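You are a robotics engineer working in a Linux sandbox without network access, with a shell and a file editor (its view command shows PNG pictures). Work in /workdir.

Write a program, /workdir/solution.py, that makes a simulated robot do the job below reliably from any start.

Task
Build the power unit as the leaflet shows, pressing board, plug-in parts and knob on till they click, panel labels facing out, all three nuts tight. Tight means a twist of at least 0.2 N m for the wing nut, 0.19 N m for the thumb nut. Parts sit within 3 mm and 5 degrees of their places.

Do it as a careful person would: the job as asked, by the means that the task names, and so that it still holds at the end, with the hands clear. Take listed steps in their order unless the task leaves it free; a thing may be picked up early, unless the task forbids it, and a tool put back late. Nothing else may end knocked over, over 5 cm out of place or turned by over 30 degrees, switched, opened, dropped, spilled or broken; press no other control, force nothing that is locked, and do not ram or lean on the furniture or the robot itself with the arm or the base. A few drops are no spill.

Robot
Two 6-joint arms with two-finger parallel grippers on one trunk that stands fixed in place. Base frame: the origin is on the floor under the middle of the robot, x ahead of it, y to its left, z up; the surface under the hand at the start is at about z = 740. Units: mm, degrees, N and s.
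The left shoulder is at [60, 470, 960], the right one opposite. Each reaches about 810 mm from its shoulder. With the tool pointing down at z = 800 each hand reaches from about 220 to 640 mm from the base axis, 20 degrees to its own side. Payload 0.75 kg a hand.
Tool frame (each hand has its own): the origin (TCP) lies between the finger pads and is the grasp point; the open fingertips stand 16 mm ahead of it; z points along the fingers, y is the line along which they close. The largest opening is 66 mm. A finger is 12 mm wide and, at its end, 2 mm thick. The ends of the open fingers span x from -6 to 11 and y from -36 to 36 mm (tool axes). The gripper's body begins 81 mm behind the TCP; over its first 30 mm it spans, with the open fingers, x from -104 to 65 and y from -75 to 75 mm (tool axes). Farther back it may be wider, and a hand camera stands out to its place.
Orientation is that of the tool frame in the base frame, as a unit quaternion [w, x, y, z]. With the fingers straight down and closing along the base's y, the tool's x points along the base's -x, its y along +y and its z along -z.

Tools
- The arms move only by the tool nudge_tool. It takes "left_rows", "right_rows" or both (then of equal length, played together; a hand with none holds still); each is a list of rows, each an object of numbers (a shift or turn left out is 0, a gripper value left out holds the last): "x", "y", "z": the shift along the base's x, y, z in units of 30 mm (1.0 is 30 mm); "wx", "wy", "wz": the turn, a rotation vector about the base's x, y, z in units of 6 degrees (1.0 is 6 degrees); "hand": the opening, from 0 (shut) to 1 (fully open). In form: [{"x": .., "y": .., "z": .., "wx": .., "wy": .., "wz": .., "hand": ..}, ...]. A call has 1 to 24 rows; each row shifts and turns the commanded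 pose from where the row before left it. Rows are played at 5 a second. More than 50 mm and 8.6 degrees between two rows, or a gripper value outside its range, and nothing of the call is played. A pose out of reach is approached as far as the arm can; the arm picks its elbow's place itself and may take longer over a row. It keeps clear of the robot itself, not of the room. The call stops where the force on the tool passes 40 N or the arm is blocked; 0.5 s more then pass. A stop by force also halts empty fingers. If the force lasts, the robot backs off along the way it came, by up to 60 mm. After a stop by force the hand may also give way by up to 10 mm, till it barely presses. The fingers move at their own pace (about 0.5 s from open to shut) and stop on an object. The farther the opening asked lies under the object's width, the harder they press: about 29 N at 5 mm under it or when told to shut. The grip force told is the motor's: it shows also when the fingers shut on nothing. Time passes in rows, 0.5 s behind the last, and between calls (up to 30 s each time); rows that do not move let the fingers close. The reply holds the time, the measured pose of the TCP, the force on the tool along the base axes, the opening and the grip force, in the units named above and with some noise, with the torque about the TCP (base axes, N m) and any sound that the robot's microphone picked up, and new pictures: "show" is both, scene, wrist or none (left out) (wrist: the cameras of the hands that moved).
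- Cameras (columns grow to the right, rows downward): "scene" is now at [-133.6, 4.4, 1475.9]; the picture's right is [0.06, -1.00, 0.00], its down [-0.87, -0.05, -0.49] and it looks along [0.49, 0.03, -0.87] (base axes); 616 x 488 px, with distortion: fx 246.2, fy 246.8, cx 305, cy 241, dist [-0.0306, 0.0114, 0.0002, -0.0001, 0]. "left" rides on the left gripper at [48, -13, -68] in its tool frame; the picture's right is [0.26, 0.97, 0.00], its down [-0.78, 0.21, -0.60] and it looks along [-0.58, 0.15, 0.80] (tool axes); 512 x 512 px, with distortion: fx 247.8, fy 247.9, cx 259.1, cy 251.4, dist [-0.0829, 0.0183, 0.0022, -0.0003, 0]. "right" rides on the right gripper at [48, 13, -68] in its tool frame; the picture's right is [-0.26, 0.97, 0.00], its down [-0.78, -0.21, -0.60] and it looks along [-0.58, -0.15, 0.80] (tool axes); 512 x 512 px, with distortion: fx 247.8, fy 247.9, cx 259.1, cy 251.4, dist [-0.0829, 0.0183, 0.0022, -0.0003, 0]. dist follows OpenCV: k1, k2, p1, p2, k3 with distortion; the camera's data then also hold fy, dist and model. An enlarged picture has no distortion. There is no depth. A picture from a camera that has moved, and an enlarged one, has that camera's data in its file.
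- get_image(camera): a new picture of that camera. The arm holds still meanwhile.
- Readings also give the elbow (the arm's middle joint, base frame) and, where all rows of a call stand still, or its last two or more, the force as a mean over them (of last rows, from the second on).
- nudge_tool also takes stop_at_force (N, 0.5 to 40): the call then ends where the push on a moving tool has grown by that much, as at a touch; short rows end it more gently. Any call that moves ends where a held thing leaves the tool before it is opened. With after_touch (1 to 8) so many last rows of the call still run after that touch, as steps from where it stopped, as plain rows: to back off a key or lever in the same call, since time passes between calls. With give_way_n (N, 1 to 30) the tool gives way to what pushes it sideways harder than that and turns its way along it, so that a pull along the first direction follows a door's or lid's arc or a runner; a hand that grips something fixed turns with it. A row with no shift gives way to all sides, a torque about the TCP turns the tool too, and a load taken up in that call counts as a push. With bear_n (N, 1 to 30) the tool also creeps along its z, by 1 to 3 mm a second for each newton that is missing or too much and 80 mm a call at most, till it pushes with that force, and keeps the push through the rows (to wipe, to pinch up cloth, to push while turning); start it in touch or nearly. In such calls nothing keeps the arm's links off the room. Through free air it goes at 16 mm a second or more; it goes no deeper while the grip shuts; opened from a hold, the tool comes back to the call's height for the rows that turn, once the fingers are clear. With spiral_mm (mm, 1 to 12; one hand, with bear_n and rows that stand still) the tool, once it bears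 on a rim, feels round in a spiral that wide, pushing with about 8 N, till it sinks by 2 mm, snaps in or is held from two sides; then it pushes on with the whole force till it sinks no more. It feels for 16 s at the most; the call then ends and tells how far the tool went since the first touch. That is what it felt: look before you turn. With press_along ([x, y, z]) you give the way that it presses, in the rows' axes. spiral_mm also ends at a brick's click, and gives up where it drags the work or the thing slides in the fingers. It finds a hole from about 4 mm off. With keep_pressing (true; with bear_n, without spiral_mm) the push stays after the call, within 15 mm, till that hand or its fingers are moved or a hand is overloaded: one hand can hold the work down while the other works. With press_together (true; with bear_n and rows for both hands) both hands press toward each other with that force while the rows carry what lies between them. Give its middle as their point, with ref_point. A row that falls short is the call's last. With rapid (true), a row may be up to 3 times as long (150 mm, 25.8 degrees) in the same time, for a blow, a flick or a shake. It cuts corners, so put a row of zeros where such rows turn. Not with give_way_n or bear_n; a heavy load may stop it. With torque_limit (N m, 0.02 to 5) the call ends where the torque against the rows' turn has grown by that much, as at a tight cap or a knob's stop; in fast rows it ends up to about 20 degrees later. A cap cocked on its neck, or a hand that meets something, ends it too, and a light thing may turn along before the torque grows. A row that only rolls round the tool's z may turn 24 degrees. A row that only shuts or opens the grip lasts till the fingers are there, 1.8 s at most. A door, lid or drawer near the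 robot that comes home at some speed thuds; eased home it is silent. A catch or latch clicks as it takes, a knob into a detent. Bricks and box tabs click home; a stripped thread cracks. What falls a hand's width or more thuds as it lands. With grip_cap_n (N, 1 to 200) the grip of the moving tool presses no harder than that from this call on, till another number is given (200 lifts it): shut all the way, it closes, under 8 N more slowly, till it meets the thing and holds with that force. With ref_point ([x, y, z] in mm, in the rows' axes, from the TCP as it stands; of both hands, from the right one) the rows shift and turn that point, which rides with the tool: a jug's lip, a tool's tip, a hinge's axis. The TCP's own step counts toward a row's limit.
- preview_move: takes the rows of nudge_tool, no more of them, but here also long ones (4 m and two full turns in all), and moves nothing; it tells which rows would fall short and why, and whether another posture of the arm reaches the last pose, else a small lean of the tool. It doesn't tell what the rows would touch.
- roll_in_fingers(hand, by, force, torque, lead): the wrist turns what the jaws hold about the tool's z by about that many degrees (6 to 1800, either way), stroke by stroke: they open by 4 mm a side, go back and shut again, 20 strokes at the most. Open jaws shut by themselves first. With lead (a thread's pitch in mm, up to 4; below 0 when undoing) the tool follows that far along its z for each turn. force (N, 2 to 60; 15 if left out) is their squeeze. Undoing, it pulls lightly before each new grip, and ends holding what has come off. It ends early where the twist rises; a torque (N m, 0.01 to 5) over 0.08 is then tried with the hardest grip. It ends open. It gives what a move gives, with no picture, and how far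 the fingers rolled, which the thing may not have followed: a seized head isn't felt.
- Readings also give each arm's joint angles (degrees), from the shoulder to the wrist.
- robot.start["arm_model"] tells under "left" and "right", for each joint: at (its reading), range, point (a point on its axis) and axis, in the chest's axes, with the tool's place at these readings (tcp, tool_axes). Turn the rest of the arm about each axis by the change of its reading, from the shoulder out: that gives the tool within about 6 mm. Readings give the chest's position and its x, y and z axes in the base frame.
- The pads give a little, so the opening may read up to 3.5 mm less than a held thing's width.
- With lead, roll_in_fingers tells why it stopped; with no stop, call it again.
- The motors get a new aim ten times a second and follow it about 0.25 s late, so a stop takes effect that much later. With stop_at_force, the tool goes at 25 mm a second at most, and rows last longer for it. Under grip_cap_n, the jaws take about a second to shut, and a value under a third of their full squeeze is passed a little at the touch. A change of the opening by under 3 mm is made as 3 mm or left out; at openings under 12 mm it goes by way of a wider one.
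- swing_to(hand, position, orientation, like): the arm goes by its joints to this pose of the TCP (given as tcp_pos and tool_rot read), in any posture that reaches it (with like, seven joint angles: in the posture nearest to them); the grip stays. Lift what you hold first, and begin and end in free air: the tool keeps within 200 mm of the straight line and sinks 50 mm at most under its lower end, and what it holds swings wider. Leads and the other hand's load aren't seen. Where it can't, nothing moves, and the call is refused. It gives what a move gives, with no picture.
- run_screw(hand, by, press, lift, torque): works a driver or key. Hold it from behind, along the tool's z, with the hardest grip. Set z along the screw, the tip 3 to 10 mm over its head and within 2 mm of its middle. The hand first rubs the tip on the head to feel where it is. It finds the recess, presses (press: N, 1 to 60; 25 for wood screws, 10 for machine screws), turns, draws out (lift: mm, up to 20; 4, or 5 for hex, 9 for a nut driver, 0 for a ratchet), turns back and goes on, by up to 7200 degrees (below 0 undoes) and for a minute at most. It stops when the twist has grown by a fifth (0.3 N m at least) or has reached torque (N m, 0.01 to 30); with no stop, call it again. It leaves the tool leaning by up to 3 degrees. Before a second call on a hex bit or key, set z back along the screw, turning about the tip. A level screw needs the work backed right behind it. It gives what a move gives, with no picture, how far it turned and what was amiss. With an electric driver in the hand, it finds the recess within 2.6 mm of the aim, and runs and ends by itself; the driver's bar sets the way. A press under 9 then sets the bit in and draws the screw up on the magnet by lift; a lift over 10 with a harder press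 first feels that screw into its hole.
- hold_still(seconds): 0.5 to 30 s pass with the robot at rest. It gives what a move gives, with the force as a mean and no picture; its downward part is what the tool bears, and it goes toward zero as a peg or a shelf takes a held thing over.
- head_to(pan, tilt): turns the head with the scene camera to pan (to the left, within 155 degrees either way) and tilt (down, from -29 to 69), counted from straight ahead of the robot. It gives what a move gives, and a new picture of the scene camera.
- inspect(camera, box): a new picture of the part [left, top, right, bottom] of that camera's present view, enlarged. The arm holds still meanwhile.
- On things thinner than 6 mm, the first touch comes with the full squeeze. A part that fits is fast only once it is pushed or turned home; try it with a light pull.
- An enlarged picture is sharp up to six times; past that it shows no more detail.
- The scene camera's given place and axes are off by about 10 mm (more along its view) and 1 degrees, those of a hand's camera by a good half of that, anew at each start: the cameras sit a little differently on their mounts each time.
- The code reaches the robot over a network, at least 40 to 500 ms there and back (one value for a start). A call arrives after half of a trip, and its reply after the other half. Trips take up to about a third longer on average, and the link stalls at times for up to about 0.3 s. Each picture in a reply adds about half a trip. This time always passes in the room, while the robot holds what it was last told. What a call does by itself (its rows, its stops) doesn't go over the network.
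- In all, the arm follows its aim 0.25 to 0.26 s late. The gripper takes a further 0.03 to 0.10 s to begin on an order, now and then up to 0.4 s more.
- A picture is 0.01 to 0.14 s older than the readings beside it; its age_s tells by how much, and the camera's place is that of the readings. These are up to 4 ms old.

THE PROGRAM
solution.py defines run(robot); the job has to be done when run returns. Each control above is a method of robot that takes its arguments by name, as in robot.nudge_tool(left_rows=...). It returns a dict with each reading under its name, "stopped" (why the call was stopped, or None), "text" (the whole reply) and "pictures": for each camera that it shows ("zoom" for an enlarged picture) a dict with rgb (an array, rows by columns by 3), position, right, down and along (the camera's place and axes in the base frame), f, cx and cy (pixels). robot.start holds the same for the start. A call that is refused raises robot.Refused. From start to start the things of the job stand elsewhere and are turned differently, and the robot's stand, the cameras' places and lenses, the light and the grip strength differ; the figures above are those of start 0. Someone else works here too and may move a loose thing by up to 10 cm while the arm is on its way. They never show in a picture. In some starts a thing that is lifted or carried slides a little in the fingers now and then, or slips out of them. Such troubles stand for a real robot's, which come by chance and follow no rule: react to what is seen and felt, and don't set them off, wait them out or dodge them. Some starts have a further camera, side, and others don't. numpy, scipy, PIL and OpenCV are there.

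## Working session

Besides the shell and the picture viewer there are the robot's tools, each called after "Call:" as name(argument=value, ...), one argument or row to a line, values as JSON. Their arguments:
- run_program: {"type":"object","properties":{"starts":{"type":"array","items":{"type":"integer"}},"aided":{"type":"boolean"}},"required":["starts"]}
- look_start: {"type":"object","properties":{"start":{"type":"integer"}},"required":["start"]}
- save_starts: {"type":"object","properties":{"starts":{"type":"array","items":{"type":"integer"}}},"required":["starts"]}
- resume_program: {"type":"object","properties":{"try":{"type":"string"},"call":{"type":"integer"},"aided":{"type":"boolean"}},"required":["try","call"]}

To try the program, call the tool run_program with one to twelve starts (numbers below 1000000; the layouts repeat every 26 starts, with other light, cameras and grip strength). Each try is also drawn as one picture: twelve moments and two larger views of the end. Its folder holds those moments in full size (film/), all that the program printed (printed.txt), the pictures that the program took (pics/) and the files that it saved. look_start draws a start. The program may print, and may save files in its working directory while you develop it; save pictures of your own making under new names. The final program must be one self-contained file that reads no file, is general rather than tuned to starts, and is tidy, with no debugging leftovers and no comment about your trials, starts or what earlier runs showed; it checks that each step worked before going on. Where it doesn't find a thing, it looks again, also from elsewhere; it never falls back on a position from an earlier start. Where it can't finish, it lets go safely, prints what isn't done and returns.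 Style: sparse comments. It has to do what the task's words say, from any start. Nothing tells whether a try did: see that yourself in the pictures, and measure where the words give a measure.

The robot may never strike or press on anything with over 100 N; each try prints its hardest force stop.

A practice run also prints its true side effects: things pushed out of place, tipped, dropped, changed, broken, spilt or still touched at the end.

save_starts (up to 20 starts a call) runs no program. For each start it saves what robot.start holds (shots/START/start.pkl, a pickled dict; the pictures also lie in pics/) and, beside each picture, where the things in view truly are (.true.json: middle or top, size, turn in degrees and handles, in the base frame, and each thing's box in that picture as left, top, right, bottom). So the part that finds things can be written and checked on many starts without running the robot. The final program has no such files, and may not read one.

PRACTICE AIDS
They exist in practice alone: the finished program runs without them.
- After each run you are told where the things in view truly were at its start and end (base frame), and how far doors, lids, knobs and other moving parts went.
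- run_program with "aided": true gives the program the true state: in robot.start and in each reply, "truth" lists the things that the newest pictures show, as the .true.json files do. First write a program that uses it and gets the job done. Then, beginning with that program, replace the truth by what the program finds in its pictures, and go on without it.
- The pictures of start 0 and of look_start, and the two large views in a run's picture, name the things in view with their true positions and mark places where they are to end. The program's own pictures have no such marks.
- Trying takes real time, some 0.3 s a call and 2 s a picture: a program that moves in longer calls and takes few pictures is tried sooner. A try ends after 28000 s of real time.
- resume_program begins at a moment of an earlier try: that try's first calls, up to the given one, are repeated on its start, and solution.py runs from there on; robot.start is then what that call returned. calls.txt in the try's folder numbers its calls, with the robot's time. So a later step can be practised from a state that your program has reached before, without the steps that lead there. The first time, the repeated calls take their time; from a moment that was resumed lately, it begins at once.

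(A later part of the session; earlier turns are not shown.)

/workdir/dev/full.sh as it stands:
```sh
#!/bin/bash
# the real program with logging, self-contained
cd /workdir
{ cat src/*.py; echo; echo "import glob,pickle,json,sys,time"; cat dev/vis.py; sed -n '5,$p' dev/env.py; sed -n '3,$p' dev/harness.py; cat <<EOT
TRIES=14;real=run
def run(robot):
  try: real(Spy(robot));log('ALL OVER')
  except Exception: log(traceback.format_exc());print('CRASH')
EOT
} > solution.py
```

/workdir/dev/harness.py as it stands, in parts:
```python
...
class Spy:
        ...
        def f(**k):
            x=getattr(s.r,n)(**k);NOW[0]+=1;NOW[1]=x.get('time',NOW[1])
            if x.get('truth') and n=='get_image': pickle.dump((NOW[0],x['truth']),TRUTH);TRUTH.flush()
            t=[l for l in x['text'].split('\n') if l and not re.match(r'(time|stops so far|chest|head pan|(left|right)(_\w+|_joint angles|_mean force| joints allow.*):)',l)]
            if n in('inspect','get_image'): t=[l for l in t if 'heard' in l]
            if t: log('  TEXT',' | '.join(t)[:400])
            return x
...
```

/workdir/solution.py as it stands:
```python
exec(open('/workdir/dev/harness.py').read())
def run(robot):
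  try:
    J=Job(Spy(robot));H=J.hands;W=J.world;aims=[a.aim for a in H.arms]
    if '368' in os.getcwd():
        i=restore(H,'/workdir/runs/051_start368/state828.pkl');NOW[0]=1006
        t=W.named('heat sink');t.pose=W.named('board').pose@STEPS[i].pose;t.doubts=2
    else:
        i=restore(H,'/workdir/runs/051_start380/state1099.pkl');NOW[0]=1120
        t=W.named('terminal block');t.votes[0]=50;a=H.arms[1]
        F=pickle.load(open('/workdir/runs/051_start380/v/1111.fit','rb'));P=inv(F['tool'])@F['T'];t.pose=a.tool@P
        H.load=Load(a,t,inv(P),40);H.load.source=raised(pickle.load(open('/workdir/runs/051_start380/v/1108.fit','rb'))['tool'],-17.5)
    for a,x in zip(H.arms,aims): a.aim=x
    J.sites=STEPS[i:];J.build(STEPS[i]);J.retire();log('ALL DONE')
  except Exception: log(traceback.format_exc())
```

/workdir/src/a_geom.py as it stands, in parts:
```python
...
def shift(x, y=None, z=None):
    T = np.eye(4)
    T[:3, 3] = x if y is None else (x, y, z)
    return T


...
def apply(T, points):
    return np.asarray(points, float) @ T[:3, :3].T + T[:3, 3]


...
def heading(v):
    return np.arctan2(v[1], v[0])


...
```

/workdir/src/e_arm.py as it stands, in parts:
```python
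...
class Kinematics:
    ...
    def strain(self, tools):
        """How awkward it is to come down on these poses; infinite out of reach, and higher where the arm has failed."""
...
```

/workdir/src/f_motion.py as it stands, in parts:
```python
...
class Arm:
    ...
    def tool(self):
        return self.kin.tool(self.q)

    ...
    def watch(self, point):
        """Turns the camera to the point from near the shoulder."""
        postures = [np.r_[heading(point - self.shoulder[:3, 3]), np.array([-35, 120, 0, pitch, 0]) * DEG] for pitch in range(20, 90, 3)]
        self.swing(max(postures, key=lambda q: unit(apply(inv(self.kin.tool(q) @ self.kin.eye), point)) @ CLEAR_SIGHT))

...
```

```bash
cd /workdir && cat src/k_world.py
```

```text
# ---------------------------------------------------------------- what is where

LOOKOUTS = {
    "left": [(-55, 5, 95, 0, 85, -65), (-25, 15, 85, -5, 100, -15), (-30, 20, 85, 10, 55, -35),
             (-60, 50, 45, 20, 100, -120), (-5, 5, 120, -60, 45, -100), (20, 10, 90, -5, 60, -145),
             (30, -5, 95, 0, 65, -140), (10, 20, 100, -10, 90, 5), (15, 15, 80, 5, 105, 25),
             (10, -5, 120, 30, 60, 85), (5, 15, 90, 25, 75, 115), (-30, 10, 110, 45, 55, 130),
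             (-50, 0, 125, 50, 35, 60), (-55, 45, 50, 25, 80, 90)],
    "right": [(25, 20, 80, 10, 95, 40), (55, 5, 90, 10, 70, 135), (35, 10, 115, 40, 50, 115),
              (-15, 5, 115, 50, 55, 65), (45, 20, 70, -15, 105, -90), (55, 45, 55, -30, 75, -75),
              (50, 20, 95, -40, 40, -90), (50, 35, 60, -30, 70, -150), (45, 5, 115, -35, 60, -160),
              (30, 15, 80, -15, 65, -155), (25, 10, 90, -35, 65, -150)]}
STOCK = {"rack": [("front panel", shift(0, -20, 4)), ("rear panel", shift(0, 20, 4))],
         "fuse holder": [("fuse", shift(0, -18, 8)), ("fuse", shift(0, 18, 8))]}
LANDMARKS = ["lid", "board", "chassis", "seat"]
SUNDRIES = ["rack", "fuse holder", "transformer", "relay", "capacitor", "capacitor", "terminal block", "knob",
            "choke", "thumb nut", "thumb nut", "disc", "fan", "heat sink", "wing nut"]
GIVE = [(1, 0.3, 0.7, 1, 2, 1), (4, 0.4, 5, 1.5, 8, 1.5), (5, 1.5, 5, 8, 12, 8)]
SWINGS = [(0, a, 0) for a in (0, -6, 6, -15, 15, -30, 30)]
SKEWS = [(0, a, 0) for a in (-60, -45, 45, 60)] + [(x, 0, z) for x, z in product((0, -12, 12), repeat=2)]
PANEL_LEANS = np.outer((1, -1), (20, 45, 68, 112)).ravel() * DEG
STUDS = [shift(-126, 0, 70), shift(126, 0, 70)]
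UNIT_OUTLINE = np.vstack([np.linspace((*a, 0), (*b, 0), 24) for corners in (rect(268, 164), rect(64, 28, 70, -96))
                          for a, b in zip(corners, np.roll(corners, 1, 0))])


def joined(bodies):
    return Shape([s.at(T) for shape, T in bodies for s in shape.solids])


def level(T):
    return shift(*T[:2, 3], BENCH) @ rz(heading(T[:, 0]))


def swung(tool, pose, swings):
    """Where a held thing would be, had it turned about the pads by each of these rotation vectors."""
    return [tool @ about(PAD, turn(np.multiply(swing, DEG))) @ pose for swing in swings]


def grip_prior(tool, pose, give, roll=0.0):
    """Information matrix of a held thing that gives by these mm and degrees at the pads, and rolls about its z."""
    T, lever = tool @ pose, np.eye(6)
    lever[:3, 3:] = skew(apply(tool, PAD) - T[:3, 3])
    motions = np.c_[lever @ np.kron(np.eye(2), tool[:3, :3]) * give * np.repeat((1, DEG), 3), np.r_[0, 0, 0, roll * DEG * T[:3, 2]]]
    return np.linalg.inv(motions @ motions.T)


def fit_any_way(views, kind, pose, others):
    """The fit of a part near this pose that may lie on any side, or lean on something."""
    shape, best = kind.shape, Fit(pose)
    for spins in (None, *(Rotation.random(160, random_state=k) for k in range(2)), Rotation.create_group("O")):
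        if spins is None:
            tilt, starts = 1.5, [T @ twin for T in kind.lookalikes(pose, True) for twin in kind.twins[:2]]
        else:
            tilt, starts = 12, [best.pose @ about(shape.middle, turn(spin)) for spin in spins.as_rotvec()]
        prior = spread(6, 1 + tilt / 2, tilt, 15)
        rough = sorted((fit(views, shape, T, prior, others, catch=5, count=120) for T in starts), key=lambda f: -f.score)
        for T in [best.pose, *[f.pose @ twin for f in rough[:8] for twin in kind.twins]]:
            f = rated(views, shape, fit(views, shape, T, prior, others, count=400), others)
            best = f if f.score > best.score + tilt / 1000 else best
        if best.score > 0.66:
            break
    return best


def right_way_up(views, thing, pose, others):
    """Of the poses with this outline, the one that the markings speak for, else the one that took the least tumbling."""
    ways = (thing.kind.flips[:, None] @ thing.kind.twins).reshape(-1, 4, 4)
    votes = sum(evidence(view, thing.shape, fit(view, thing.shape, pose, spread(2, 2, 2, 2), others).pose @ ways, others)
                for view in views)
    return pose @ ways[np.argmax(votes - [3 * norm(offset(thing.pose, T)[3:]) for T in pose @ ways])]


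def fit_leaning(views, shape, T, others):
    """The fit of a large part near this pose that may lie aslant on something."""
    middle = apply(T, shape.middle)
    views = sorted(views, key=lambda view: -view.scale(middle) * view.inside(view.project(middle), 1))[:6]
    for catch in (25, 15, 6):
        f = fit(views, shape, T, spread(15, 10, 10, 8), others, catch=catch, count=250)
        T = f.pose
    return rated(views, shape, f, others)


class World:
    """What is where, as far as the hand cameras have shown it."""

    def __init__(self, arms):
        self.arms, self.things, self.leaflet, self.free = arms, [], None, None

    def named(self, name):
        return next(thing for thing in self.things if thing.name == name)

    def nearest_arm(self, point):
        return min(self.arms, key=lambda arm: norm(arm.shoulder[:3, 3] - point))

    def other_arm(self, arm):
        return self.arms[1 - self.arms.index(arm)]

    def bodies(self, *without):
        return [(thing.shape, thing.pose) for thing in self.things if thing not in without]

    def relief(self, *without):
        room = [(ROBOT, shift(0, 0, BENCH))] + ([] if self.leaflet is None else [(LEAFLET_STAIRS, self.leaflet)])
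        return Relief(room + self.bodies(*without))

    def look_around(self, change=0):
        views = []
        for arm in self.arms:
            for k, q in enumerate(LOOKOUTS[arm.side]):
                arm.swing(np.add(q, change) * DEG, (66, 66, 45, 66, 20)[k % 5])
                views.append(arm.picture())
            arm.swing(PARK)
        return views

    def finder(self, views, *without):
        finder = Finder(views)
        if self.leaflet is not None:
            finder.explain(SHAPES["leaflet"], self.leaflet, wholly=True)
        for body in self.bodies(*without):
            finder.explain(*body)
        return finder

    def learn(self, views):
        """Finds the arms' errors."""
        for arm in self.arms:
            own = [view for view in views if view.arm is arm]
            find_mount(arm, own)
            arm.bench_tint = find_bench_tint([arm.locate(view) for view in own])
        matches = match_features(views)
        calibrate(self.arms, views, matches, (8, 6, 4, 3, 2, 1, 0.5, 0.3, 0.2, 0.15, 0.15))
        self.leaflet, self.things = find_leaflet(views, matches), []
        self.recognise(views, LANDMARKS)
        sightings = [sightings_of(views, thing.shape, thing.pose, self.bodies(thing)) for thing in self.things]
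        calibrate(self.arms, views, matches, (0.2, 0.15, 0.15, 0.15), sightings)
        self.leaflet, self.things = find_leaflet(views, matches), []

    def recognise(self, views, names, least=0.5):
        """Adds the named things that the views show, and returns the names of the others."""
        finder, missing = self.finder(views), []
        top, open_top = finder.bench()
        for name in names:
            stock = STOCK.get(name, [])
            shape = joined([(SHAPES[part], T) for part, T in [(name, np.eye(4)), *stock]])
            covered = finder.covered()
            area = grown(top, -2) & ~grown(covered, 2) if name == "wing nut" else grown(top, 1) & ~covered
            if shape.radius < 50:
                bulky = grown(grown(~grown(open_top | covered, 1) & ~(finder.bare & grown(open_top, 4)), -9), 13)
                area &= ~bulky | (finder.CELLS[..., 0] < 550)
            fits = finder.find(shape, KINDS[name].lying, area & within_reach(finder.CELLS, 740))
            note(name[:5] + " " + "/".join("%.0f" % (100 * f.score) for f in fits[:2]))  #D
            if fits and fits[0].score > least:
                finder.explain(shape, fits[0].pose)
                self.things += [Thing(name, fits[0].pose), *[Thing(part, fits[0].pose @ T) for part, T in stock]]
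            else:
                missing.append(name)
            for view in views:
                view.blurred = {}
        self.free = top & (finder.bare | grown(finder.covered(), 5))
        return missing

    def survey(self):
        for arm in reversed(self.arms):
            arm.swing(PARK)
        views = []
        for change, least in ((0, 0.5), ((6, -3, 0, 0, 0, 15), 0.43), ((-6, -3, 0, 0, 0, -10), 0.35)):
            views = views[::2] + self.look_around(change)
            self.learn(views)
            missing = self.recognise(views, LANDMARKS + SUNDRIES, least)
            if not missing:
                return
        raise Trouble("not found: " + ", ".join(missing))

    def make_way(self, arm):
        """Parks the other arm."""
        for other in self.arms:
            if other is not arm and not other.parked:
                other.travel(other.kin.tool(PARK), self.relief())

    def face(self, point, distance, direction, arms):
        """Takes a camera to where it has the point in free view, from about that direction."""
        relief, options = self.relief(), []
        turns = np.array([rz(yaw * DEG) @ ry(lean * DEG) @ DOWN for yaw in range(0, 360, 15) for lean in range(-30, 30, 10)])
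        for arm, far in product(arms, (1, 1.4, 2)):
            tools = shift(point) @ turns @ shift(-apply(arm.kin.eye, far * distance * unit(np.array([0, -0.25, 1]))))
            cost = (arm.kin.strain(tools) + 4 * (1 - unit((tools @ arm.kin.eye)[:, :3, 3] - point) @ unit(direction))
                    + 0.6 * far + 0.1 * abs(arm.kin.rough_joints(tools) - arm.q).max(1))
            cost[relief.pinch(tools, OPENING) > -25] = np.inf
            options.append((cost.min(), arm, tools[cost.argmin()]))
        cost, arm, T = min(options, key=lambda option: option[0])
        if not np.isfinite(cost):
            raise Trouble("no camera gets there")
        self.make_way(arm)
        arm.travel(T, relief, OPENING)
        return arm

    def directions(self, point, count):
        """Directions to look from, the first from the nearest shoulder."""
        first = heading(self.nearest_arm(point).shoulder[:3, 3] - point)
        return [np.array([np.cos(a), np.sin(a), 1.3]) for a in first + np.array([0, 100, -100, 180, 50, -50])[:count] * DEG]

    def sides(self, thing):
        """The same for a thing; a standing panel is looked at from its label first."""
        if thing.kind.lying:
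            return self.directions(thing.middle, 5)
        label = thing.pose[:3, 1] * (1 if "rear" in thing.name else -1)
        return [label + 1.3 * UP, 1.3 * UP - label]

    def sight(self, arm, thing, prior, search, *seats):
        """Looks closely at a thing; True, and its pose is renewed, if it is about where it should be."""
        view, others = arm.close_view(apply(thing.pose, thing.shape.corners), search + 5), self.bodies(thing)
        f = best_of(fit(view, thing.shape, T, prior, others, reach) for T in (thing.pose, *seats) for reach in (search, 0))
        unsure = f.score < (0.45 if seats else 0.6) or not thing.told
        if thing.shape.radius < 50 and (unsure or thing.fallen and not self.at_its_place(thing)):
            tries = [fit(view, thing.shape, T, prior, others, 5, count=200) for T in thing.kind.lookalikes(f.pose)]
            for rough in sorted(tries, key=lambda f: -f.score)[:3]:
                other = fit(view, thing.shape, rough.pose, prior, others)
                if other.score > f.score + (0.04 if unsure else 0.1):
                    f = other
            f.pose = min(f.pose @ thing.kind.twins, key=lambda T: norm(offset(thing.pose, T)[3:]))
            if norm(offset(thing.pose, f.pose)[3:]) > 25 * DEG:
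                thing.votes[:] = 0
        for seat in seats:
            seated = fit(view, thing.shape, seat, spread(0.3, 0.2, 0.2, 0.4), others, catch=1.5)
            f = seated if seated.score > f.score - 0.06 else f
        colours = agreement([view], thing.shape, f.pose, others)
        log("sight", thing.name, f.score, colours, f.count, offset(thing.pose, f.pose) * U)  #D
        snap(view, [(thing.shape, f.pose)], others, thing.name)  #D
        if f.score < 0.42 or f.score * colours < (0.04 if f.score > 0.52 and f.count > 250 else 0.2):
            return False
        thing.pose = f.pose
        if not thing.told:
            thing.vote(evidence(view, thing.shape, [f.pose @ twin for twin in thing.kind.twins], others))
            log("votes", thing.votes)  #D
        return True

    def tell_apart(self, thing):
        """Looks at a thing from several sides, till it is clear which way round it is."""
        for direction in self.sides(thing):
            if thing.told:
                break
            arm = self.face(thing.middle, 140 + thing.shape.radius, direction, self.arms)
            if not self.sight(arm, thing, thing.kind.prior, 10):
                return False
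        thing.votes[0] = max(thing.votes[0], DECISIVE)
        return True

    def second_view(self, load):
        """The other hand's picture of a held panel, which is turned to face it meanwhile."""
        arm, relief = load.arm, self.relief(load.thing)
        other, back = self.other_arm(arm), raised(arm.tool, 20)
        arm.slide(back)
        tools = np.array([about(apply(back, PAD), rz(yaw * DEG)) @ back for yaw in range(-90, 91, 15)])
        facing = abs(tools[:, :3, 1] @ unit((other.shoulder - back)[:3, 3]))
        effort = np.minimum(arm.kin.strain(tools), 3) + 0.3 * abs(arm.kin.rough_joints(tools) - arm.q).max(1)
        arm.travel(tools[np.argmax(facing - effort)], relief, None, load.hull)
        other.watch(arm.tool[:3, 3])
        view = other.close_view(apply(arm.tool, np.vstack([apply(load.pose, load.thing.shape.corners), (0, 0, -75)])), 25)
        shown = inv(arm.tool) @ view.pose
        arm.travel(back, relief, None, load.hull)
        view.pose, view.hand, view.shades = arm.tool @ shown, [], np.ones(4)
        return view

    def sight_panel(self, load):
        """Renews a panel's place in the fingers. Its own hand's camera sees little more than its edge."""
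        arm, shape, view = load.arm, load.thing.shape, self.second_view(load)
        tool, fingers = arm.tool, joined(finger_bodies(np.eye(4), arm.width))
        loose = grip_prior(tool, load.pose, (6, 6, 6, 1, 8, 1))
        panel = best_of(fit(view, shape, T, loose, (), 28, 4, 300) for T in swung(tool, load.pose, SWINGS))
        panel = best_of(fit(view, shape, panel.pose @ shift(x, 0, 0), loose) for x in (0, -8.5, 8.5))
        gripped, flat = apply(inv(load.pose), PAD) * (1, 0, 1), grip_prior(tool, np.eye(4), (3, 0.3, 3, 0.4, 0.4, 0.4))
        pads = apply(panel.pose, gripped + list(product(range(-8, 9, 4), [0], range(-8, 13, 4))))
        hand = max((fit(view, fingers, shift(pad - apply(tool, PAD)) @ tool, flat, [(shape, panel.pose)], 0, 2.5) for pad in pads),
                   key=lambda f: f.score - 0.008 * norm(apply(inv(panel.pose) @ f.pose, PAD) - gripped))
< truncated lines 276-296 >
...or way in ways))

        rolled = [tool @ pose @ rz(a * DEG) for pose in load.anchors for a in (0, -7, 7)[:1 + 2 * thing.kind.rolls]]
        skewed = swung(tool, load.pose, [*SKEWS, *np.outer((-24, -12, 12, 24), tool[2, :3])]) + [raised(T, -12), raised(T, -20)]
        guesses = [(firm, rolled, 0, 1, 0.03),
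                   (slid, swung(tool, load.squared(load.pose), SWINGS), 11, max(0.9 * load.score, 0.5), 0.06),
                   (askew, skewed, 11, 0.45 - doubt, 0.12)]
        f = fit(view, thing.shape, T, 100 * firm, others, catch=0.5) if load.seen else Fit(T)
        for prior, poses, search, poor, gain in guesses:
            if f.score < poor:
                other = max((fit(view, thing.shape, pose, prior, others, search, catch)
                             for pose, catch in product(poses, (3,) if search else (3, 1))), key=merit)
                if merit(other) > max(merit(f) + gain + doubt, 0.3):
                    f = other
                    if search:
                        load.anchors[1:] = [inv(tool) @ f.pose]
                        log("anchor", offset(load.pose, load.anchors[1]) * U)  #D
        log("held", f.score, f.count, offset(load.pose, inv(tool) @ f.pose) * U, arm.width)  #D
        snap(view, [(thing.shape, f.pose)], others, "held")  #D
        load.seen = f.score > 0.3
        if load.seen:
            load.pose, load.score = inv(tool) @ f.pose, f.score
        thing.pose = arm.tool @ load.pose
        return load.seen

    def sight_unit(self, arm, search=0.0):
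        """Renews the unit's pose as this camera sees it; False if too little of it is seen where it should be."""
        chassis, view = self.named("chassis"), arm.picture()
        frame = [chassis, *[thing for thing in map(self.named, LARGE) if thing.host][:1]]
        shape, others = joined([(thing.shape, inv(chassis.pose) @ thing.pose) for thing in frame]), self.bodies(*frame)
        prior, yaws = (spread(12, 2, 0.4, 6), (0, -3, 3, -6, 6)) if search > 10 else (spread(2, 2, 0.4, 0.7), [0])
        starts = [about(apply(arm.tool, PAD), rz(yaw * DEG)) @ chassis.pose for yaw in yaws]
        f = best_of(fit(view, shape, level(T), prior, others, reach, 2.5, 1000, T) for T, reach in product(starts, {0, search}))
        log("unit", f.score, f.count, offset(chassis.pose, f.pose) * U)  #D
        snap(view, [(shape, f.pose)], others, "unit")  #D
        if f.score > (0.38 if norm(offset(chassis.pose, f.pose)[:3]) < 1.5 else 0.45) and f.count > 35:
            chassis.pose = f.pose
            return True
        return False

    def check_unit(self, arm):
        if not self.sight_unit(arm, 8):
            self.named("chassis").lost = True
            raise Trouble("the unit is not where it was")

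    def find_panel(self, thing, finder, near):
        """The fit of a lost panel, which may stand in a slot, or lie or lean in the cells near."""
        shape, flat = thing.shape, FallenPanel(thing.name)
        places = [("rack", T) for _, T in STOCK["rack"]] + [(site.host, site.pose) for site in STEPS if site.part == thing.name]
        standing = best_of(finder.refine(shape, self.named(host).pose @ T @ shift(x, 0, 0) @ twin, spread(3, 0.4, 5, 2))
                           for (host, T), x, twin in product(places, (0, -20, 20), KINDS[thing.name].twins))
        leaning = [shift(0, 0, 1 - min(np.cos(a), 0) * PANEL_HEIGHT) @ rx(a) for a in PANEL_LEANS]
        level_rests = [raised(rest, floor) for rest, floor in product(flat.rests, (1, 19, 70))]
        starts = [f.pose for rest in leaning + level_rests for f in finder.find(shape, [rest], near & grown(self.free, 8))[:1]]
        best = standing
        for _ in range(2):
            best = best_of([best, *[fit_leaning(finder.views, shape, T, finder.known) for T in starts]])
            starts = [best.pose @ shift(x, 0, 0) @ twin @ turned for x, twin, turned in
                      product((0, -30, 30), flat.twins, KINDS[thing.name].twins)]
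        log("search", thing.name, standing.score, best.score, apply(best.pose, shape.middle), best.pose[2, :3] * 10)  #D
        return best if best.score > standing.score + 0.06 else standing

    def candidates(self, thing, views, near):
        """Fits of a lost thing in the cells near, the best first."""
        whole = [other for other in self.things if other is thing or thing.name == "chassis" and other.host]
        shape = joined([(other.shape, inv(thing.pose) @ other.pose) for other in whole])
        finder, heights = self.finder(views, *whole), self.relief(*whole).height(Finder.CELLS, True)
        if "panel" in thing.name:
            return [self.find_panel(thing, finder, near)]
        fits = finder.find(shape, thing.kind.rests, near & grown(grown(self.free, 8), -10) & ~finder.covered())
        large = thing.name in LARGE
        for floor in (6, 13, 30, 70, 82)[:4 + large] if thing.fallen and (large or not fits or fits[0].score < 0.66) else ():
            area = near & grown(grown(abs(heights - floor) < 0.3 * floor + 3, -1), 4)
            fits += finder.find(shape, [raised(rest, floor) for rest in thing.kind.rests], area)
        if thing.fallen and large:
            starts = [f.pose for f in fits] + [raised(thing.pose, -fall) for fall in range(0, 130, 15)]
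            best = best_of(fit_leaning(views, shape, T, finder.known) for T in starts)
            fits = [fit_leaning(views, shape, best.pose @ shift(x, 0, 0), finder.known) for x in range(-60, 61, 15)]
        log("search", thing.name, [(round(f.score, 2), *map(round, apply(f.pose, shape.middle))) for f in fits])  #D
        return sorted(fits, key=lambda f: -f.score)

    def examine(self, thing, pose):
        """Settles how a small part lies that is about at this pose, from close views all round."""
        shape, middle = thing.shape, apply(pose, thing.shape.middle)
        views = [self.face(middle, 150 + shape.radius, direction, self.arms).close_view(apply(pose, shape.corners), 30)
                 for direction in self.directions(middle, 4)]
        f = fit_any_way(views, thing.kind, pose, self.bodies(thing))
        if len(thing.kind.flips) > 1:
            f.pose = right_way_up(views, thing, f.pose, self.bodies(thing))
        f.pose = thing.kind.settled(f.pose)
        log("examine", thing.name, f.score, apply(f.pose, shape.middle), f.pose[2, :3] * 10)  #D
        [snap(view, [(shape, f.pose)], self.bodies(thing), "examine") for view in views]  #D
        return f

    def search(self, thing):
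        """Finds a thing again that is not where it was: nearby first, then anywhere."""
        last, views, radius = np.r_[thing.middle[:2], BENCH + 10], [], thing.shape.radius
        directions, best = self.directions(last, 6), Fit(thing.pose)
        for looks, reach, least in ((directions[:3], 150, 0.55), (directions[3:], 250, 0.52), ([], 2000, 0.42)):
            views += [self.face(last, 270 + radius, direction, self.arms).picture() for direction in looks]
            if not looks:
                self.make_way(None)
                views += self.look_around()
            near = (norm(Finder.CELLS - last[:2], axis=2) < reach) & within_reach(Finder.CELLS, 760)
            for f in self.candidates(thing, views, near)[:3]:
                if radius < 50 and f.score > least - 0.2:
                    f = self.examine(thing, f.pose)
                best = best_of((best, f))
                if best.score > 0.55:
                    break
            if best.score > least:
                return thing.found(best.pose)
        raise Trouble(f"the {thing.name} is not to be found")

    def at_its_place(self, thing):
        return any(norm((self.named(site.host).pose @ site.pose - thing.pose)[:3, 3]) < 9
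                   for site in STEPS if site.part == thing.name)

    def loose(self, *without):
        """The small parts that lie on the bench."""
        return [thing for thing in self.things
                if not thing.host and thing.shape.radius < 45 and thing.name != "fuse" and thing not in without]

    def route(self, thing, site, crowd=()):
        kind, goal = thing.kind, self.named(site.host).pose @ site.pose
        route = Route(self.arms, kind, self.relief(thing, *crowd), goal @ (ANY_TURN if site.torque else kind.same))
        if kind.lying:
            halfway = [rest for rest in kind.rests if abs(rest[2, 2]) < 0.5 and thing.pose[2, 2] < -0.2]
            route.add_stops(self.free, [np.eye(4), *halfway, *thing.as_it_lies], [thing.middle, goal[:3, 3]], crowd)
        return route

    def route_aside(self, thing, footprint=np.zeros((0, 3)), ways=()):
        route, taken = Route(self.arms, thing.kind, self.relief(thing), np.zeros((0, 4, 4))), np.zeros_like(self.free)
        taken[cells_of(footprint)] = True
        route.add_stops(self.free & ~grown(taken, 8), ways or thing.as_it_lies or [np.eye(4)], [thing.middle])
        return route

    def route_upright(self, thing):
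        """The route that leaves an overturned part as nearly upright as a hand can; it tips the rest of the way."""
        for tilt in np.array([0, 26, 36, 60, 75, 90]) * DEG:
            aside = self.route_aside(thing, ways=[raised(grounded(thing.shape, rx(tilt)), 3)])
            route = Route(self.arms, thing.kind, aside.relief, aside.stops.reshape(-1, 4, 4))
            route.add_stops(self.free, thing.as_it_lies or [np.eye(4)], [thing.middle])
            if route.pick(thing.pose).arm:
                return route
        raise Trouble(f"the {thing.name} cannot be turned upright")

    def has_room_for(self, load):
        return "panel" in load.thing.name or self.route_aside(load.thing).put(load.arm, inv(load.pose), load.width)[0] < np.inf

    def meeting(self, load, grasp):
        """The pose in mid air at which the other hand can best take the load by this grasp."""
        giver, taker, hold = load.arm, self.other_arm(load.arm), inv(load.pose)
        axes, across = np.array([hold[:3, 2], grasp[:3, 2]]), unit((taker.shoulder - giver.shoulder)[:3, 3])
        vee = turn(Rotation.align_vectors([across - UP, -across - UP], axes)[0].as_rotvec()) @ shift(-load.thing.shape.middle)
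        poses = np.array([shift(x, 0, z) @ rz(yaw * DEG) @ ry(lean * DEG) @ vee for x, z, yaw, lean in
                          product((330, 370, 410), (940, 980, 1020), range(-30, 31, 15), (0, -15, -30))])
        cost = sum(arm.kin.strain(poses @ G @ shift(0, 0, back)) for arm, G in ((giver, hold), (taker, grasp)) for back in (0, -70))
        if not np.isfinite(cost.min()):
            raise Trouble(f"the {load.thing.name} cannot be handed over")
        return poses[cost.argmin()]

    def blockers(self, thing, site):
        """The parts that leave this one no route, and the ground that it needs; None if they are not to blame."""
        crowd, poses = self.loose(thing), [thing.pose]
        route = self.route(thing, site, crowd)
        while len(poses) < 5:
            pick = route.pick(poses[-1])
            if pick.arm is None:
                return None
            _, pose, there = route.put(pick.arm, pick.grasp, pick.width)
            if there:
                break
            poses.append(pose)
        ground = posed(np.array(poses), thing.kind.hull)
        blockers = list(compress(crowd, meets(ground[1:], crowd).any(1)))
        return blockers or sorted(crowd, key=lambda other: norm(other.middle - thing.middle))[:1], ground

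    def route_cost(self, thing, site, pose):
        """What the part's route would cost with the unit at that pose."""
        chassis = self.named("chassis")
        now, chassis.pose = chassis.pose, pose
        cost, chassis.pose = self.route(thing, site, self.loose(thing)).pick(thing.pose).cost, now
        return cost

    def overreach(self, poses, sites):
        """By how far the sites are out of easy reach, with the unit at each of the poses."""
        excess = []
        for site in sites:
            place = next((step.pose for step in STEPS if step.part == site.host), np.eye(4)) @ site.pose
            part = self.named(site.part)
            shoulders = sorted(SHOULDERS.values(), key=lambda at: norm(at - part.middle))[:1 + (part.shape.radius < 110)]
            excess.append(np.min([norm((poses @ place)[..., :2, 3] - at[:2], axis=-1) for at in shoulders], 0) - site.reach)
        return np.array(excess)

    def pulls(self, sites, any_way):
        """The pulls on a stud that there is room for, those first that bring the sites best within reach."""
        chassis, crowd, options = self.named("chassis"), self.loose(), []
        fixed = self.relief(chassis, *crowd, *[thing for thing in self.things if thing.host])
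        room = room_in(self.free & (fixed.height(Finder.CELLS, True) == 0))
        weights = np.array([10] + [1.5 if site.torque else 0.4 for site in sites[1:]])
        for stud, way in product(STUDS, ANY_TURN[:, :3, 0]):
            poses = dragged(level(chassis.pose), stud[:3, 3], way, 180)
            ground, steps = posed(poses, UNIT_OUTLINE), np.arange(len(poses))
            gaps, met = room[cells_of(ground)].min(1), np.maximum.accumulate(meets(ground, crowd), axis=1)
            met &= np.array([[gaps_to[1:].min() < gaps_to[0] + 1] for gaps_to in
                             (norm((ground - thing.middle)[..., :2], axis=-1).min(1) for thing in crowd)], bool).reshape(-1, 1)
            want = weights @ np.maximum(self.overreach(poses, sites) + 25, 0)
            cost = want + 50 * met.sum(0) + 3 * steps
            useful = (np.minimum.accumulate(gaps) >= min(14, gaps[0] - 1)) & (steps % 4 == 3 if any_way else want < want[0] - 50)
            options += [(cost[k], stud, 10 * k * way, met[:, k], poses[:k + 1]) for k in steps[useful]]
        kind, relief = KINDS["stud"], self.relief()
        grasps = (kind.same[:, None] @ kind.grasps).reshape(-1, 4, 4)
        holds = grasp_costs(self.arms, relief, chassis.pose @ STUDS, grasps, np.full(len(grasps), 16), True)
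        for cost, stud, move, met, poses in sorted(options, key=lambda option: option[0]):
            tools = chassis.pose @ stud @ grasps
            strain = holds[int(stud is STUDS[1])] + [arm.kin.strain(shift(move) @ tools) for arm in self.arms]
            a, g = np.unravel_index(strain.argmin(), strain.shape)
            if strain.min() < 2.5:
                yield Pull(cost, self.arms[a], tools[g], move, list(compress(crowd, met)), poses)

    def freeing_pull(self, thing, sites):
        """The pull that best gives a route to a part that has none."""
        options = [(pull.cost + 80 * self.route_cost(thing, sites[0], pull.poses[-1]), pull)
                   for pull in islice(self.pulls(sites, True), 90) if thing not in pull.blockers]
        cost, pull = min(options, key=lambda option: option[0], default=(np.inf, None))
        log("freeing", len(options), sum(np.isfinite(o[0]) for o in options), cost)  #D
        if not np.isfinite(cost):
            raise Trouble(f"the {thing.name} or its place is out of reach")
        return pull
```

```bash
cd /workdir && sed -n 274,298p src/k_world.py; sed -n 1,25p src/a_geom.py; grep -n "#" src/*.py | grep -v "#D$" | cut -c1-150
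```

```text
        hand = max((fit(view, fingers, shift(pad - apply(tool, PAD)) @ tool, flat, [(shape, panel.pose)], 0, 2.5) for pad in pads),
                   key=lambda f: f.score - 0.008 * norm(apply(inv(panel.pose) @ f.pose, PAD) - gripped))
        snap(view, [(shape, panel.pose), (fingers, hand.pose)], [], "panel")  #D
        load.seen = min(panel.score, hand.score) > 0.35
        if load.seen:
            own, pose = arm.close_view(apply(tool @ load.pose, shape.corners), 9), inv(hand.pose) @ panel.pose
            edge = fit(own, shape, own.tool @ pose, grip_prior(own.tool, pose, (0.05, 0.3, 0.05, 0.7, 0.05, 1)),
                       self.bodies(load.thing), catch=2)
            log("panel", panel.score, hand.score, edge.score, offset(load.pose, pose) * U, offset(pose, inv(own.tool) @ edge.pose) * U)  #D
            snap(own, [(shape, edge.pose)], self.bodies(load.thing), "edge")  #D
            load.pose = inv(own.tool) @ edge.pose if edge.score > 0.4 else pose
        load.thing.pose = arm.tool @ load.pose

    def sight_held(self, load, doubt=0.0):
        """Renews a thing's place in the fingers. The farther it seems to have moved, the clearer that has to show."""
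        arm, thing = load.arm, load.thing
        view, others = arm.close_view(apply(arm.tool @ load.pose, thing.shape.corners), 9), self.bodies(thing)
        tool, T = view.tool, view.tool @ load.pose
        firm, slid, askew = (grip_prior(tool, load.pose, give, 4 * thing.kind.rolls) for give in GIVE)

        def merit(f):
            ways = [offset(tool @ pose, f.pose) for pose in load.anchors]
            return f.score - min(0.16, *(0.005 * norm(way[:3]) + 0.3 * norm(way[3:]) for way in ways))

        rolled = [tool @ pose @ rz(a * DEG) for pose in load.anchors for a in (0, -7, 7)[:1 + 2 * thing.kind.rolls]]
"""Builds the power unit of the leaflet, guided by the hand cameras. Units: mm, N, radians."""
import copy
import os
from collections import namedtuple
from contextlib import suppress
from itertools import combinations, compress, cycle, islice, product

os.environ.setdefault("OPENBLAS_NUM_THREADS", "1")

import cv2
import numpy as np
from scipy.spatial import ConvexHull, KDTree
from scipy.spatial.transform import Rotation

cv2.setNumThreads(1)

DEG = np.pi / 180
BENCH = 740.0
UP = np.array([0.0, 0.0, 1.0])
norm = np.linalg.norm


# ---------------------------------------------------------------- poses (4 x 4 matrices)

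def shift(x, y=None, z=None):
src/a_geom.py:23:# ---------------------------------------------------------------- poses (4 x 4 matrices)
src/b_shape.py:3:# ---------------------------------------------------------------- shapes made of convex solids
src/c_parts.py:3:# ---------------------------------------------------------------- the parts
src/c_parts.py:4:# Each stands on z = 0 as it sits in the unit: x along the unit, -y its front, keyed corner at +x +y.
src/d_vision.py:3:# ---------------------------------------------------------------- fitting shapes to pictures
src/e_arm.py:3:# ---------------------------------------------------------------- the arms' geometry
src/f_motion.py:3:# ---------------------------------------------------------------- moving an arm with soft, sticky joints
src/g_calibrate.py:3:# ---------------------------------------------------------------- learning the arms' errors from pictures
src/h_find.py:3:# ---------------------------------------------------------------- finding things by their colours
src/i_things.py:3:# ---------------------------------------------------------------- how parts are gripped, and where they go
src/j_plan.py:3:# ---------------------------------------------------------------- planning
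src/k_world.py:3:# ---------------------------------------------------------------- what is where
src/m_build.py:3:# ---------------------------------------------------------------- handling parts
src/n_job.py:3:# ---------------------------------------------------------------- the job
```

```bash
cd /workdir; ls pics | head -50
```

```text
a.png
b.png
c.png
c1.png
c2.png
f1.png
f12.png
f18.png
f20.png
f24.png
f4.png
f5.png
f9.png
leaf.png
leaf2.png
leaf_s.png
m0.png
```

View /workdir/pics/leaf.png

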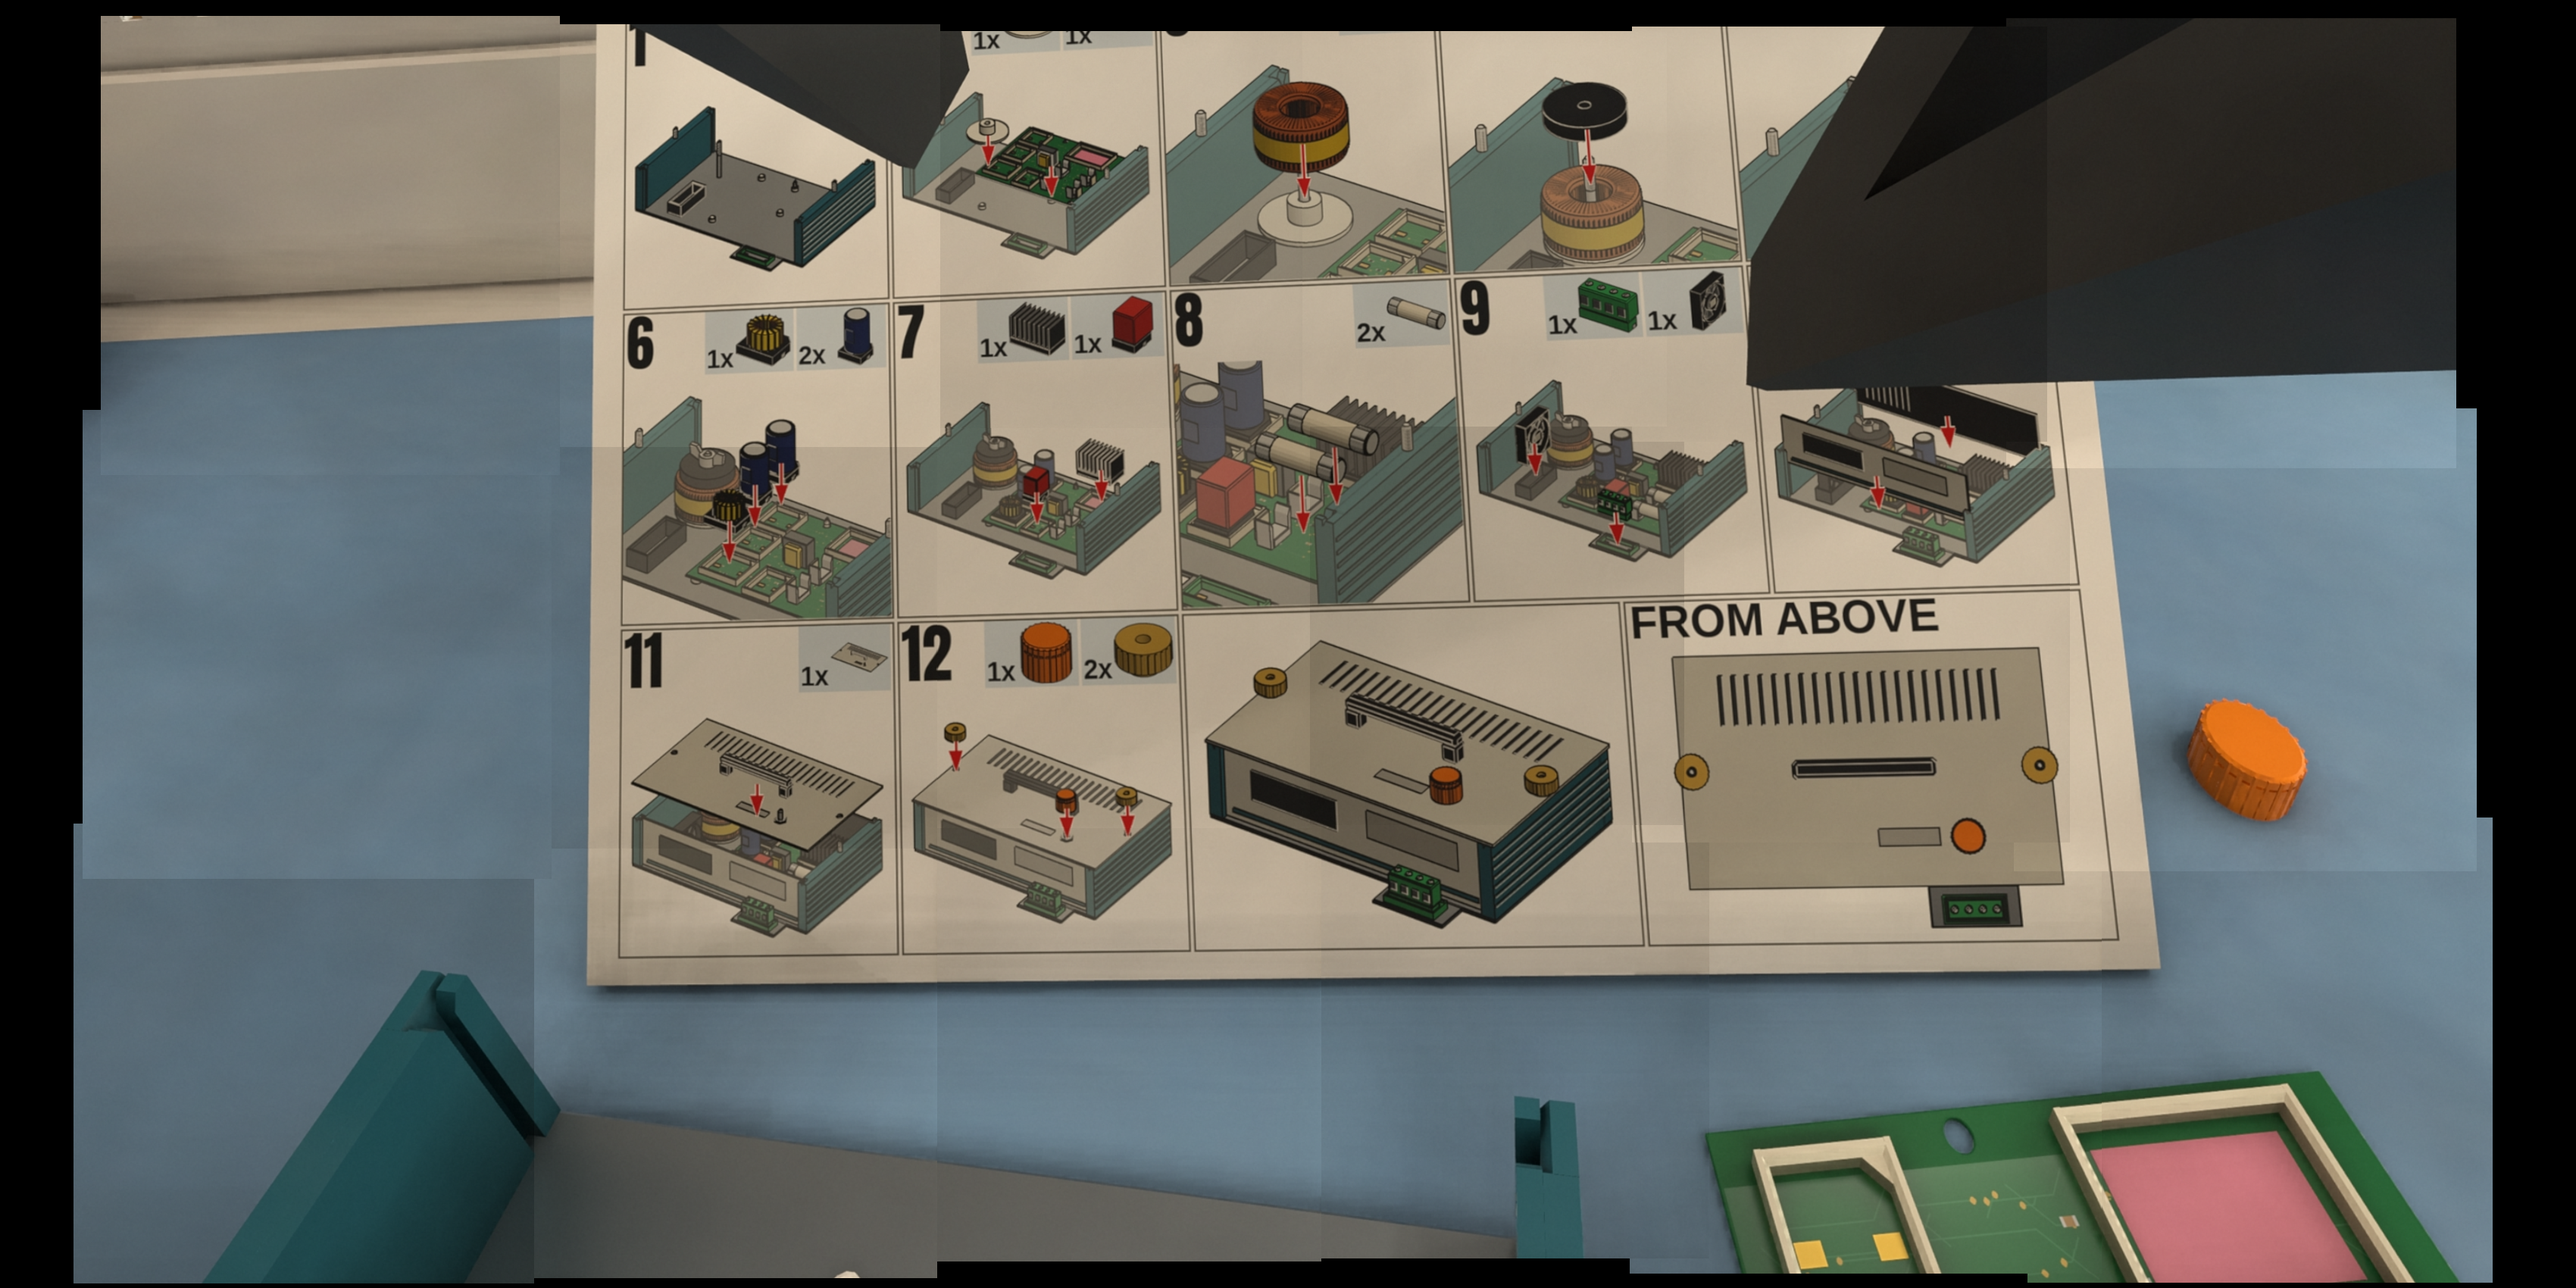

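```bash
cd /workdir && python3 - <<'EOF'
def sub(p,old,new):
    s=open(p).read(); assert s.count(old)==1,(p,old); open(p,'w').write(s.replace(old,new))
sub('src/f_motion.py','''        postures = [np.r_[heading(point - self.shoulder[:3, 3]), np.array([-35, 120, 0, pitch, 0]) * DEG] for pitch in range(20, 90, 3)]
''','''        waist = heading(point - self.shoulder[:3, 3])
        postures = [np.r_[waist, np.array([-35, 120, 0, pitch, 0]) * DEG] for pitch in range(20, 90, 3)]
''')
sub('src/k_world.py','''    motions = np.c_[lever @ np.kron(np.eye(2), tool[:3, :3]) * give * np.repeat((1, DEG), 3), np.r_[0, 0, 0, roll * DEG * T[:3, 2]]]
''','''    motions = np.c_[lever @ np.kron(np.eye(2), tool[:3, :3]) * give * np.repeat((1, DEG), 3),
                    np.r_[0, 0, 0, roll * DEG * T[:3, 2]]]
''')
sub('src/k_world.py','''        hand = max((fit(view, fingers, shift(pad - apply(tool, PAD)) @ tool, flat, [(shape, panel.pose)], 0, 2.5) for pad in pads),
                   key=lambda f: f.score - 0.008 * norm(apply(inv(panel.pose) @ f.pose, PAD) - gripped))
''','''        hands = [fit(view, fingers, shift(pad - apply(tool, PAD)) @ tool, flat, [(shape, panel.pose)], 0, 2.5) for pad in pads]
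        hand = max(hands, key=lambda f: f.score - 0.008 * norm(apply(inv(panel.pose) @ f.pose, PAD) - gripped))
''')
sub('src/k_world.py','''        cost = sum(arm.kin.strain(poses @ G @ shift(0, 0, back)) for arm, G in ((giver, hold), (taker, grasp)) for back in (0, -70))
''','''        cost = sum(arm.kin.strain(poses @ G @ shift(0, 0, back))
                   for arm, G in ((giver, hold), (taker, grasp)) for back in (0, -70))
''')
EOF
python3 dev/lint.py; rm -rf bak/src_ctx16; cp -r src bak/src_ctx16; bash dev/full.sh; python3 -c "import ast;ast.parse(open('solution.py').read())"; df -h /workdir | tail -1; du -sh runs; cat dev/ev.sh
```

```text
attr? {'from_rotvec', 'CELLS', 'SPREAD', 'as_rotvec', 'CORNER', 'setter', 'create_group', 'from_matrix', 'askew'}
name? set() unused set()
2848 lines; long: 0
/dev/vda        252G   22G   60G  27% /
20G	runs
#!/bin/bash
# events of a batch: drops, troubles, ends
for d in runs/$1_*; do echo "== ${d#runs/}"; grep -E "DROPPED|TROUBLE|GAVE UP|ALL |Error|left the tool" $d/log.txt | grep -v "TROUBLE dropped\|TEXT" | sed -E 's/^([0-9]+) [0-9]+ /\1 /; s/!!! TROUBLE (the )?//; s/== DROPPED ([a-z ]+) \[.*/v\1/; s/arm fell short \(stopped in row [0-9]+ \([a-z]+ hand\): //; s/; the commanded.*//' | cut -c1-70 | tr '\n' ';'; echo; done
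```

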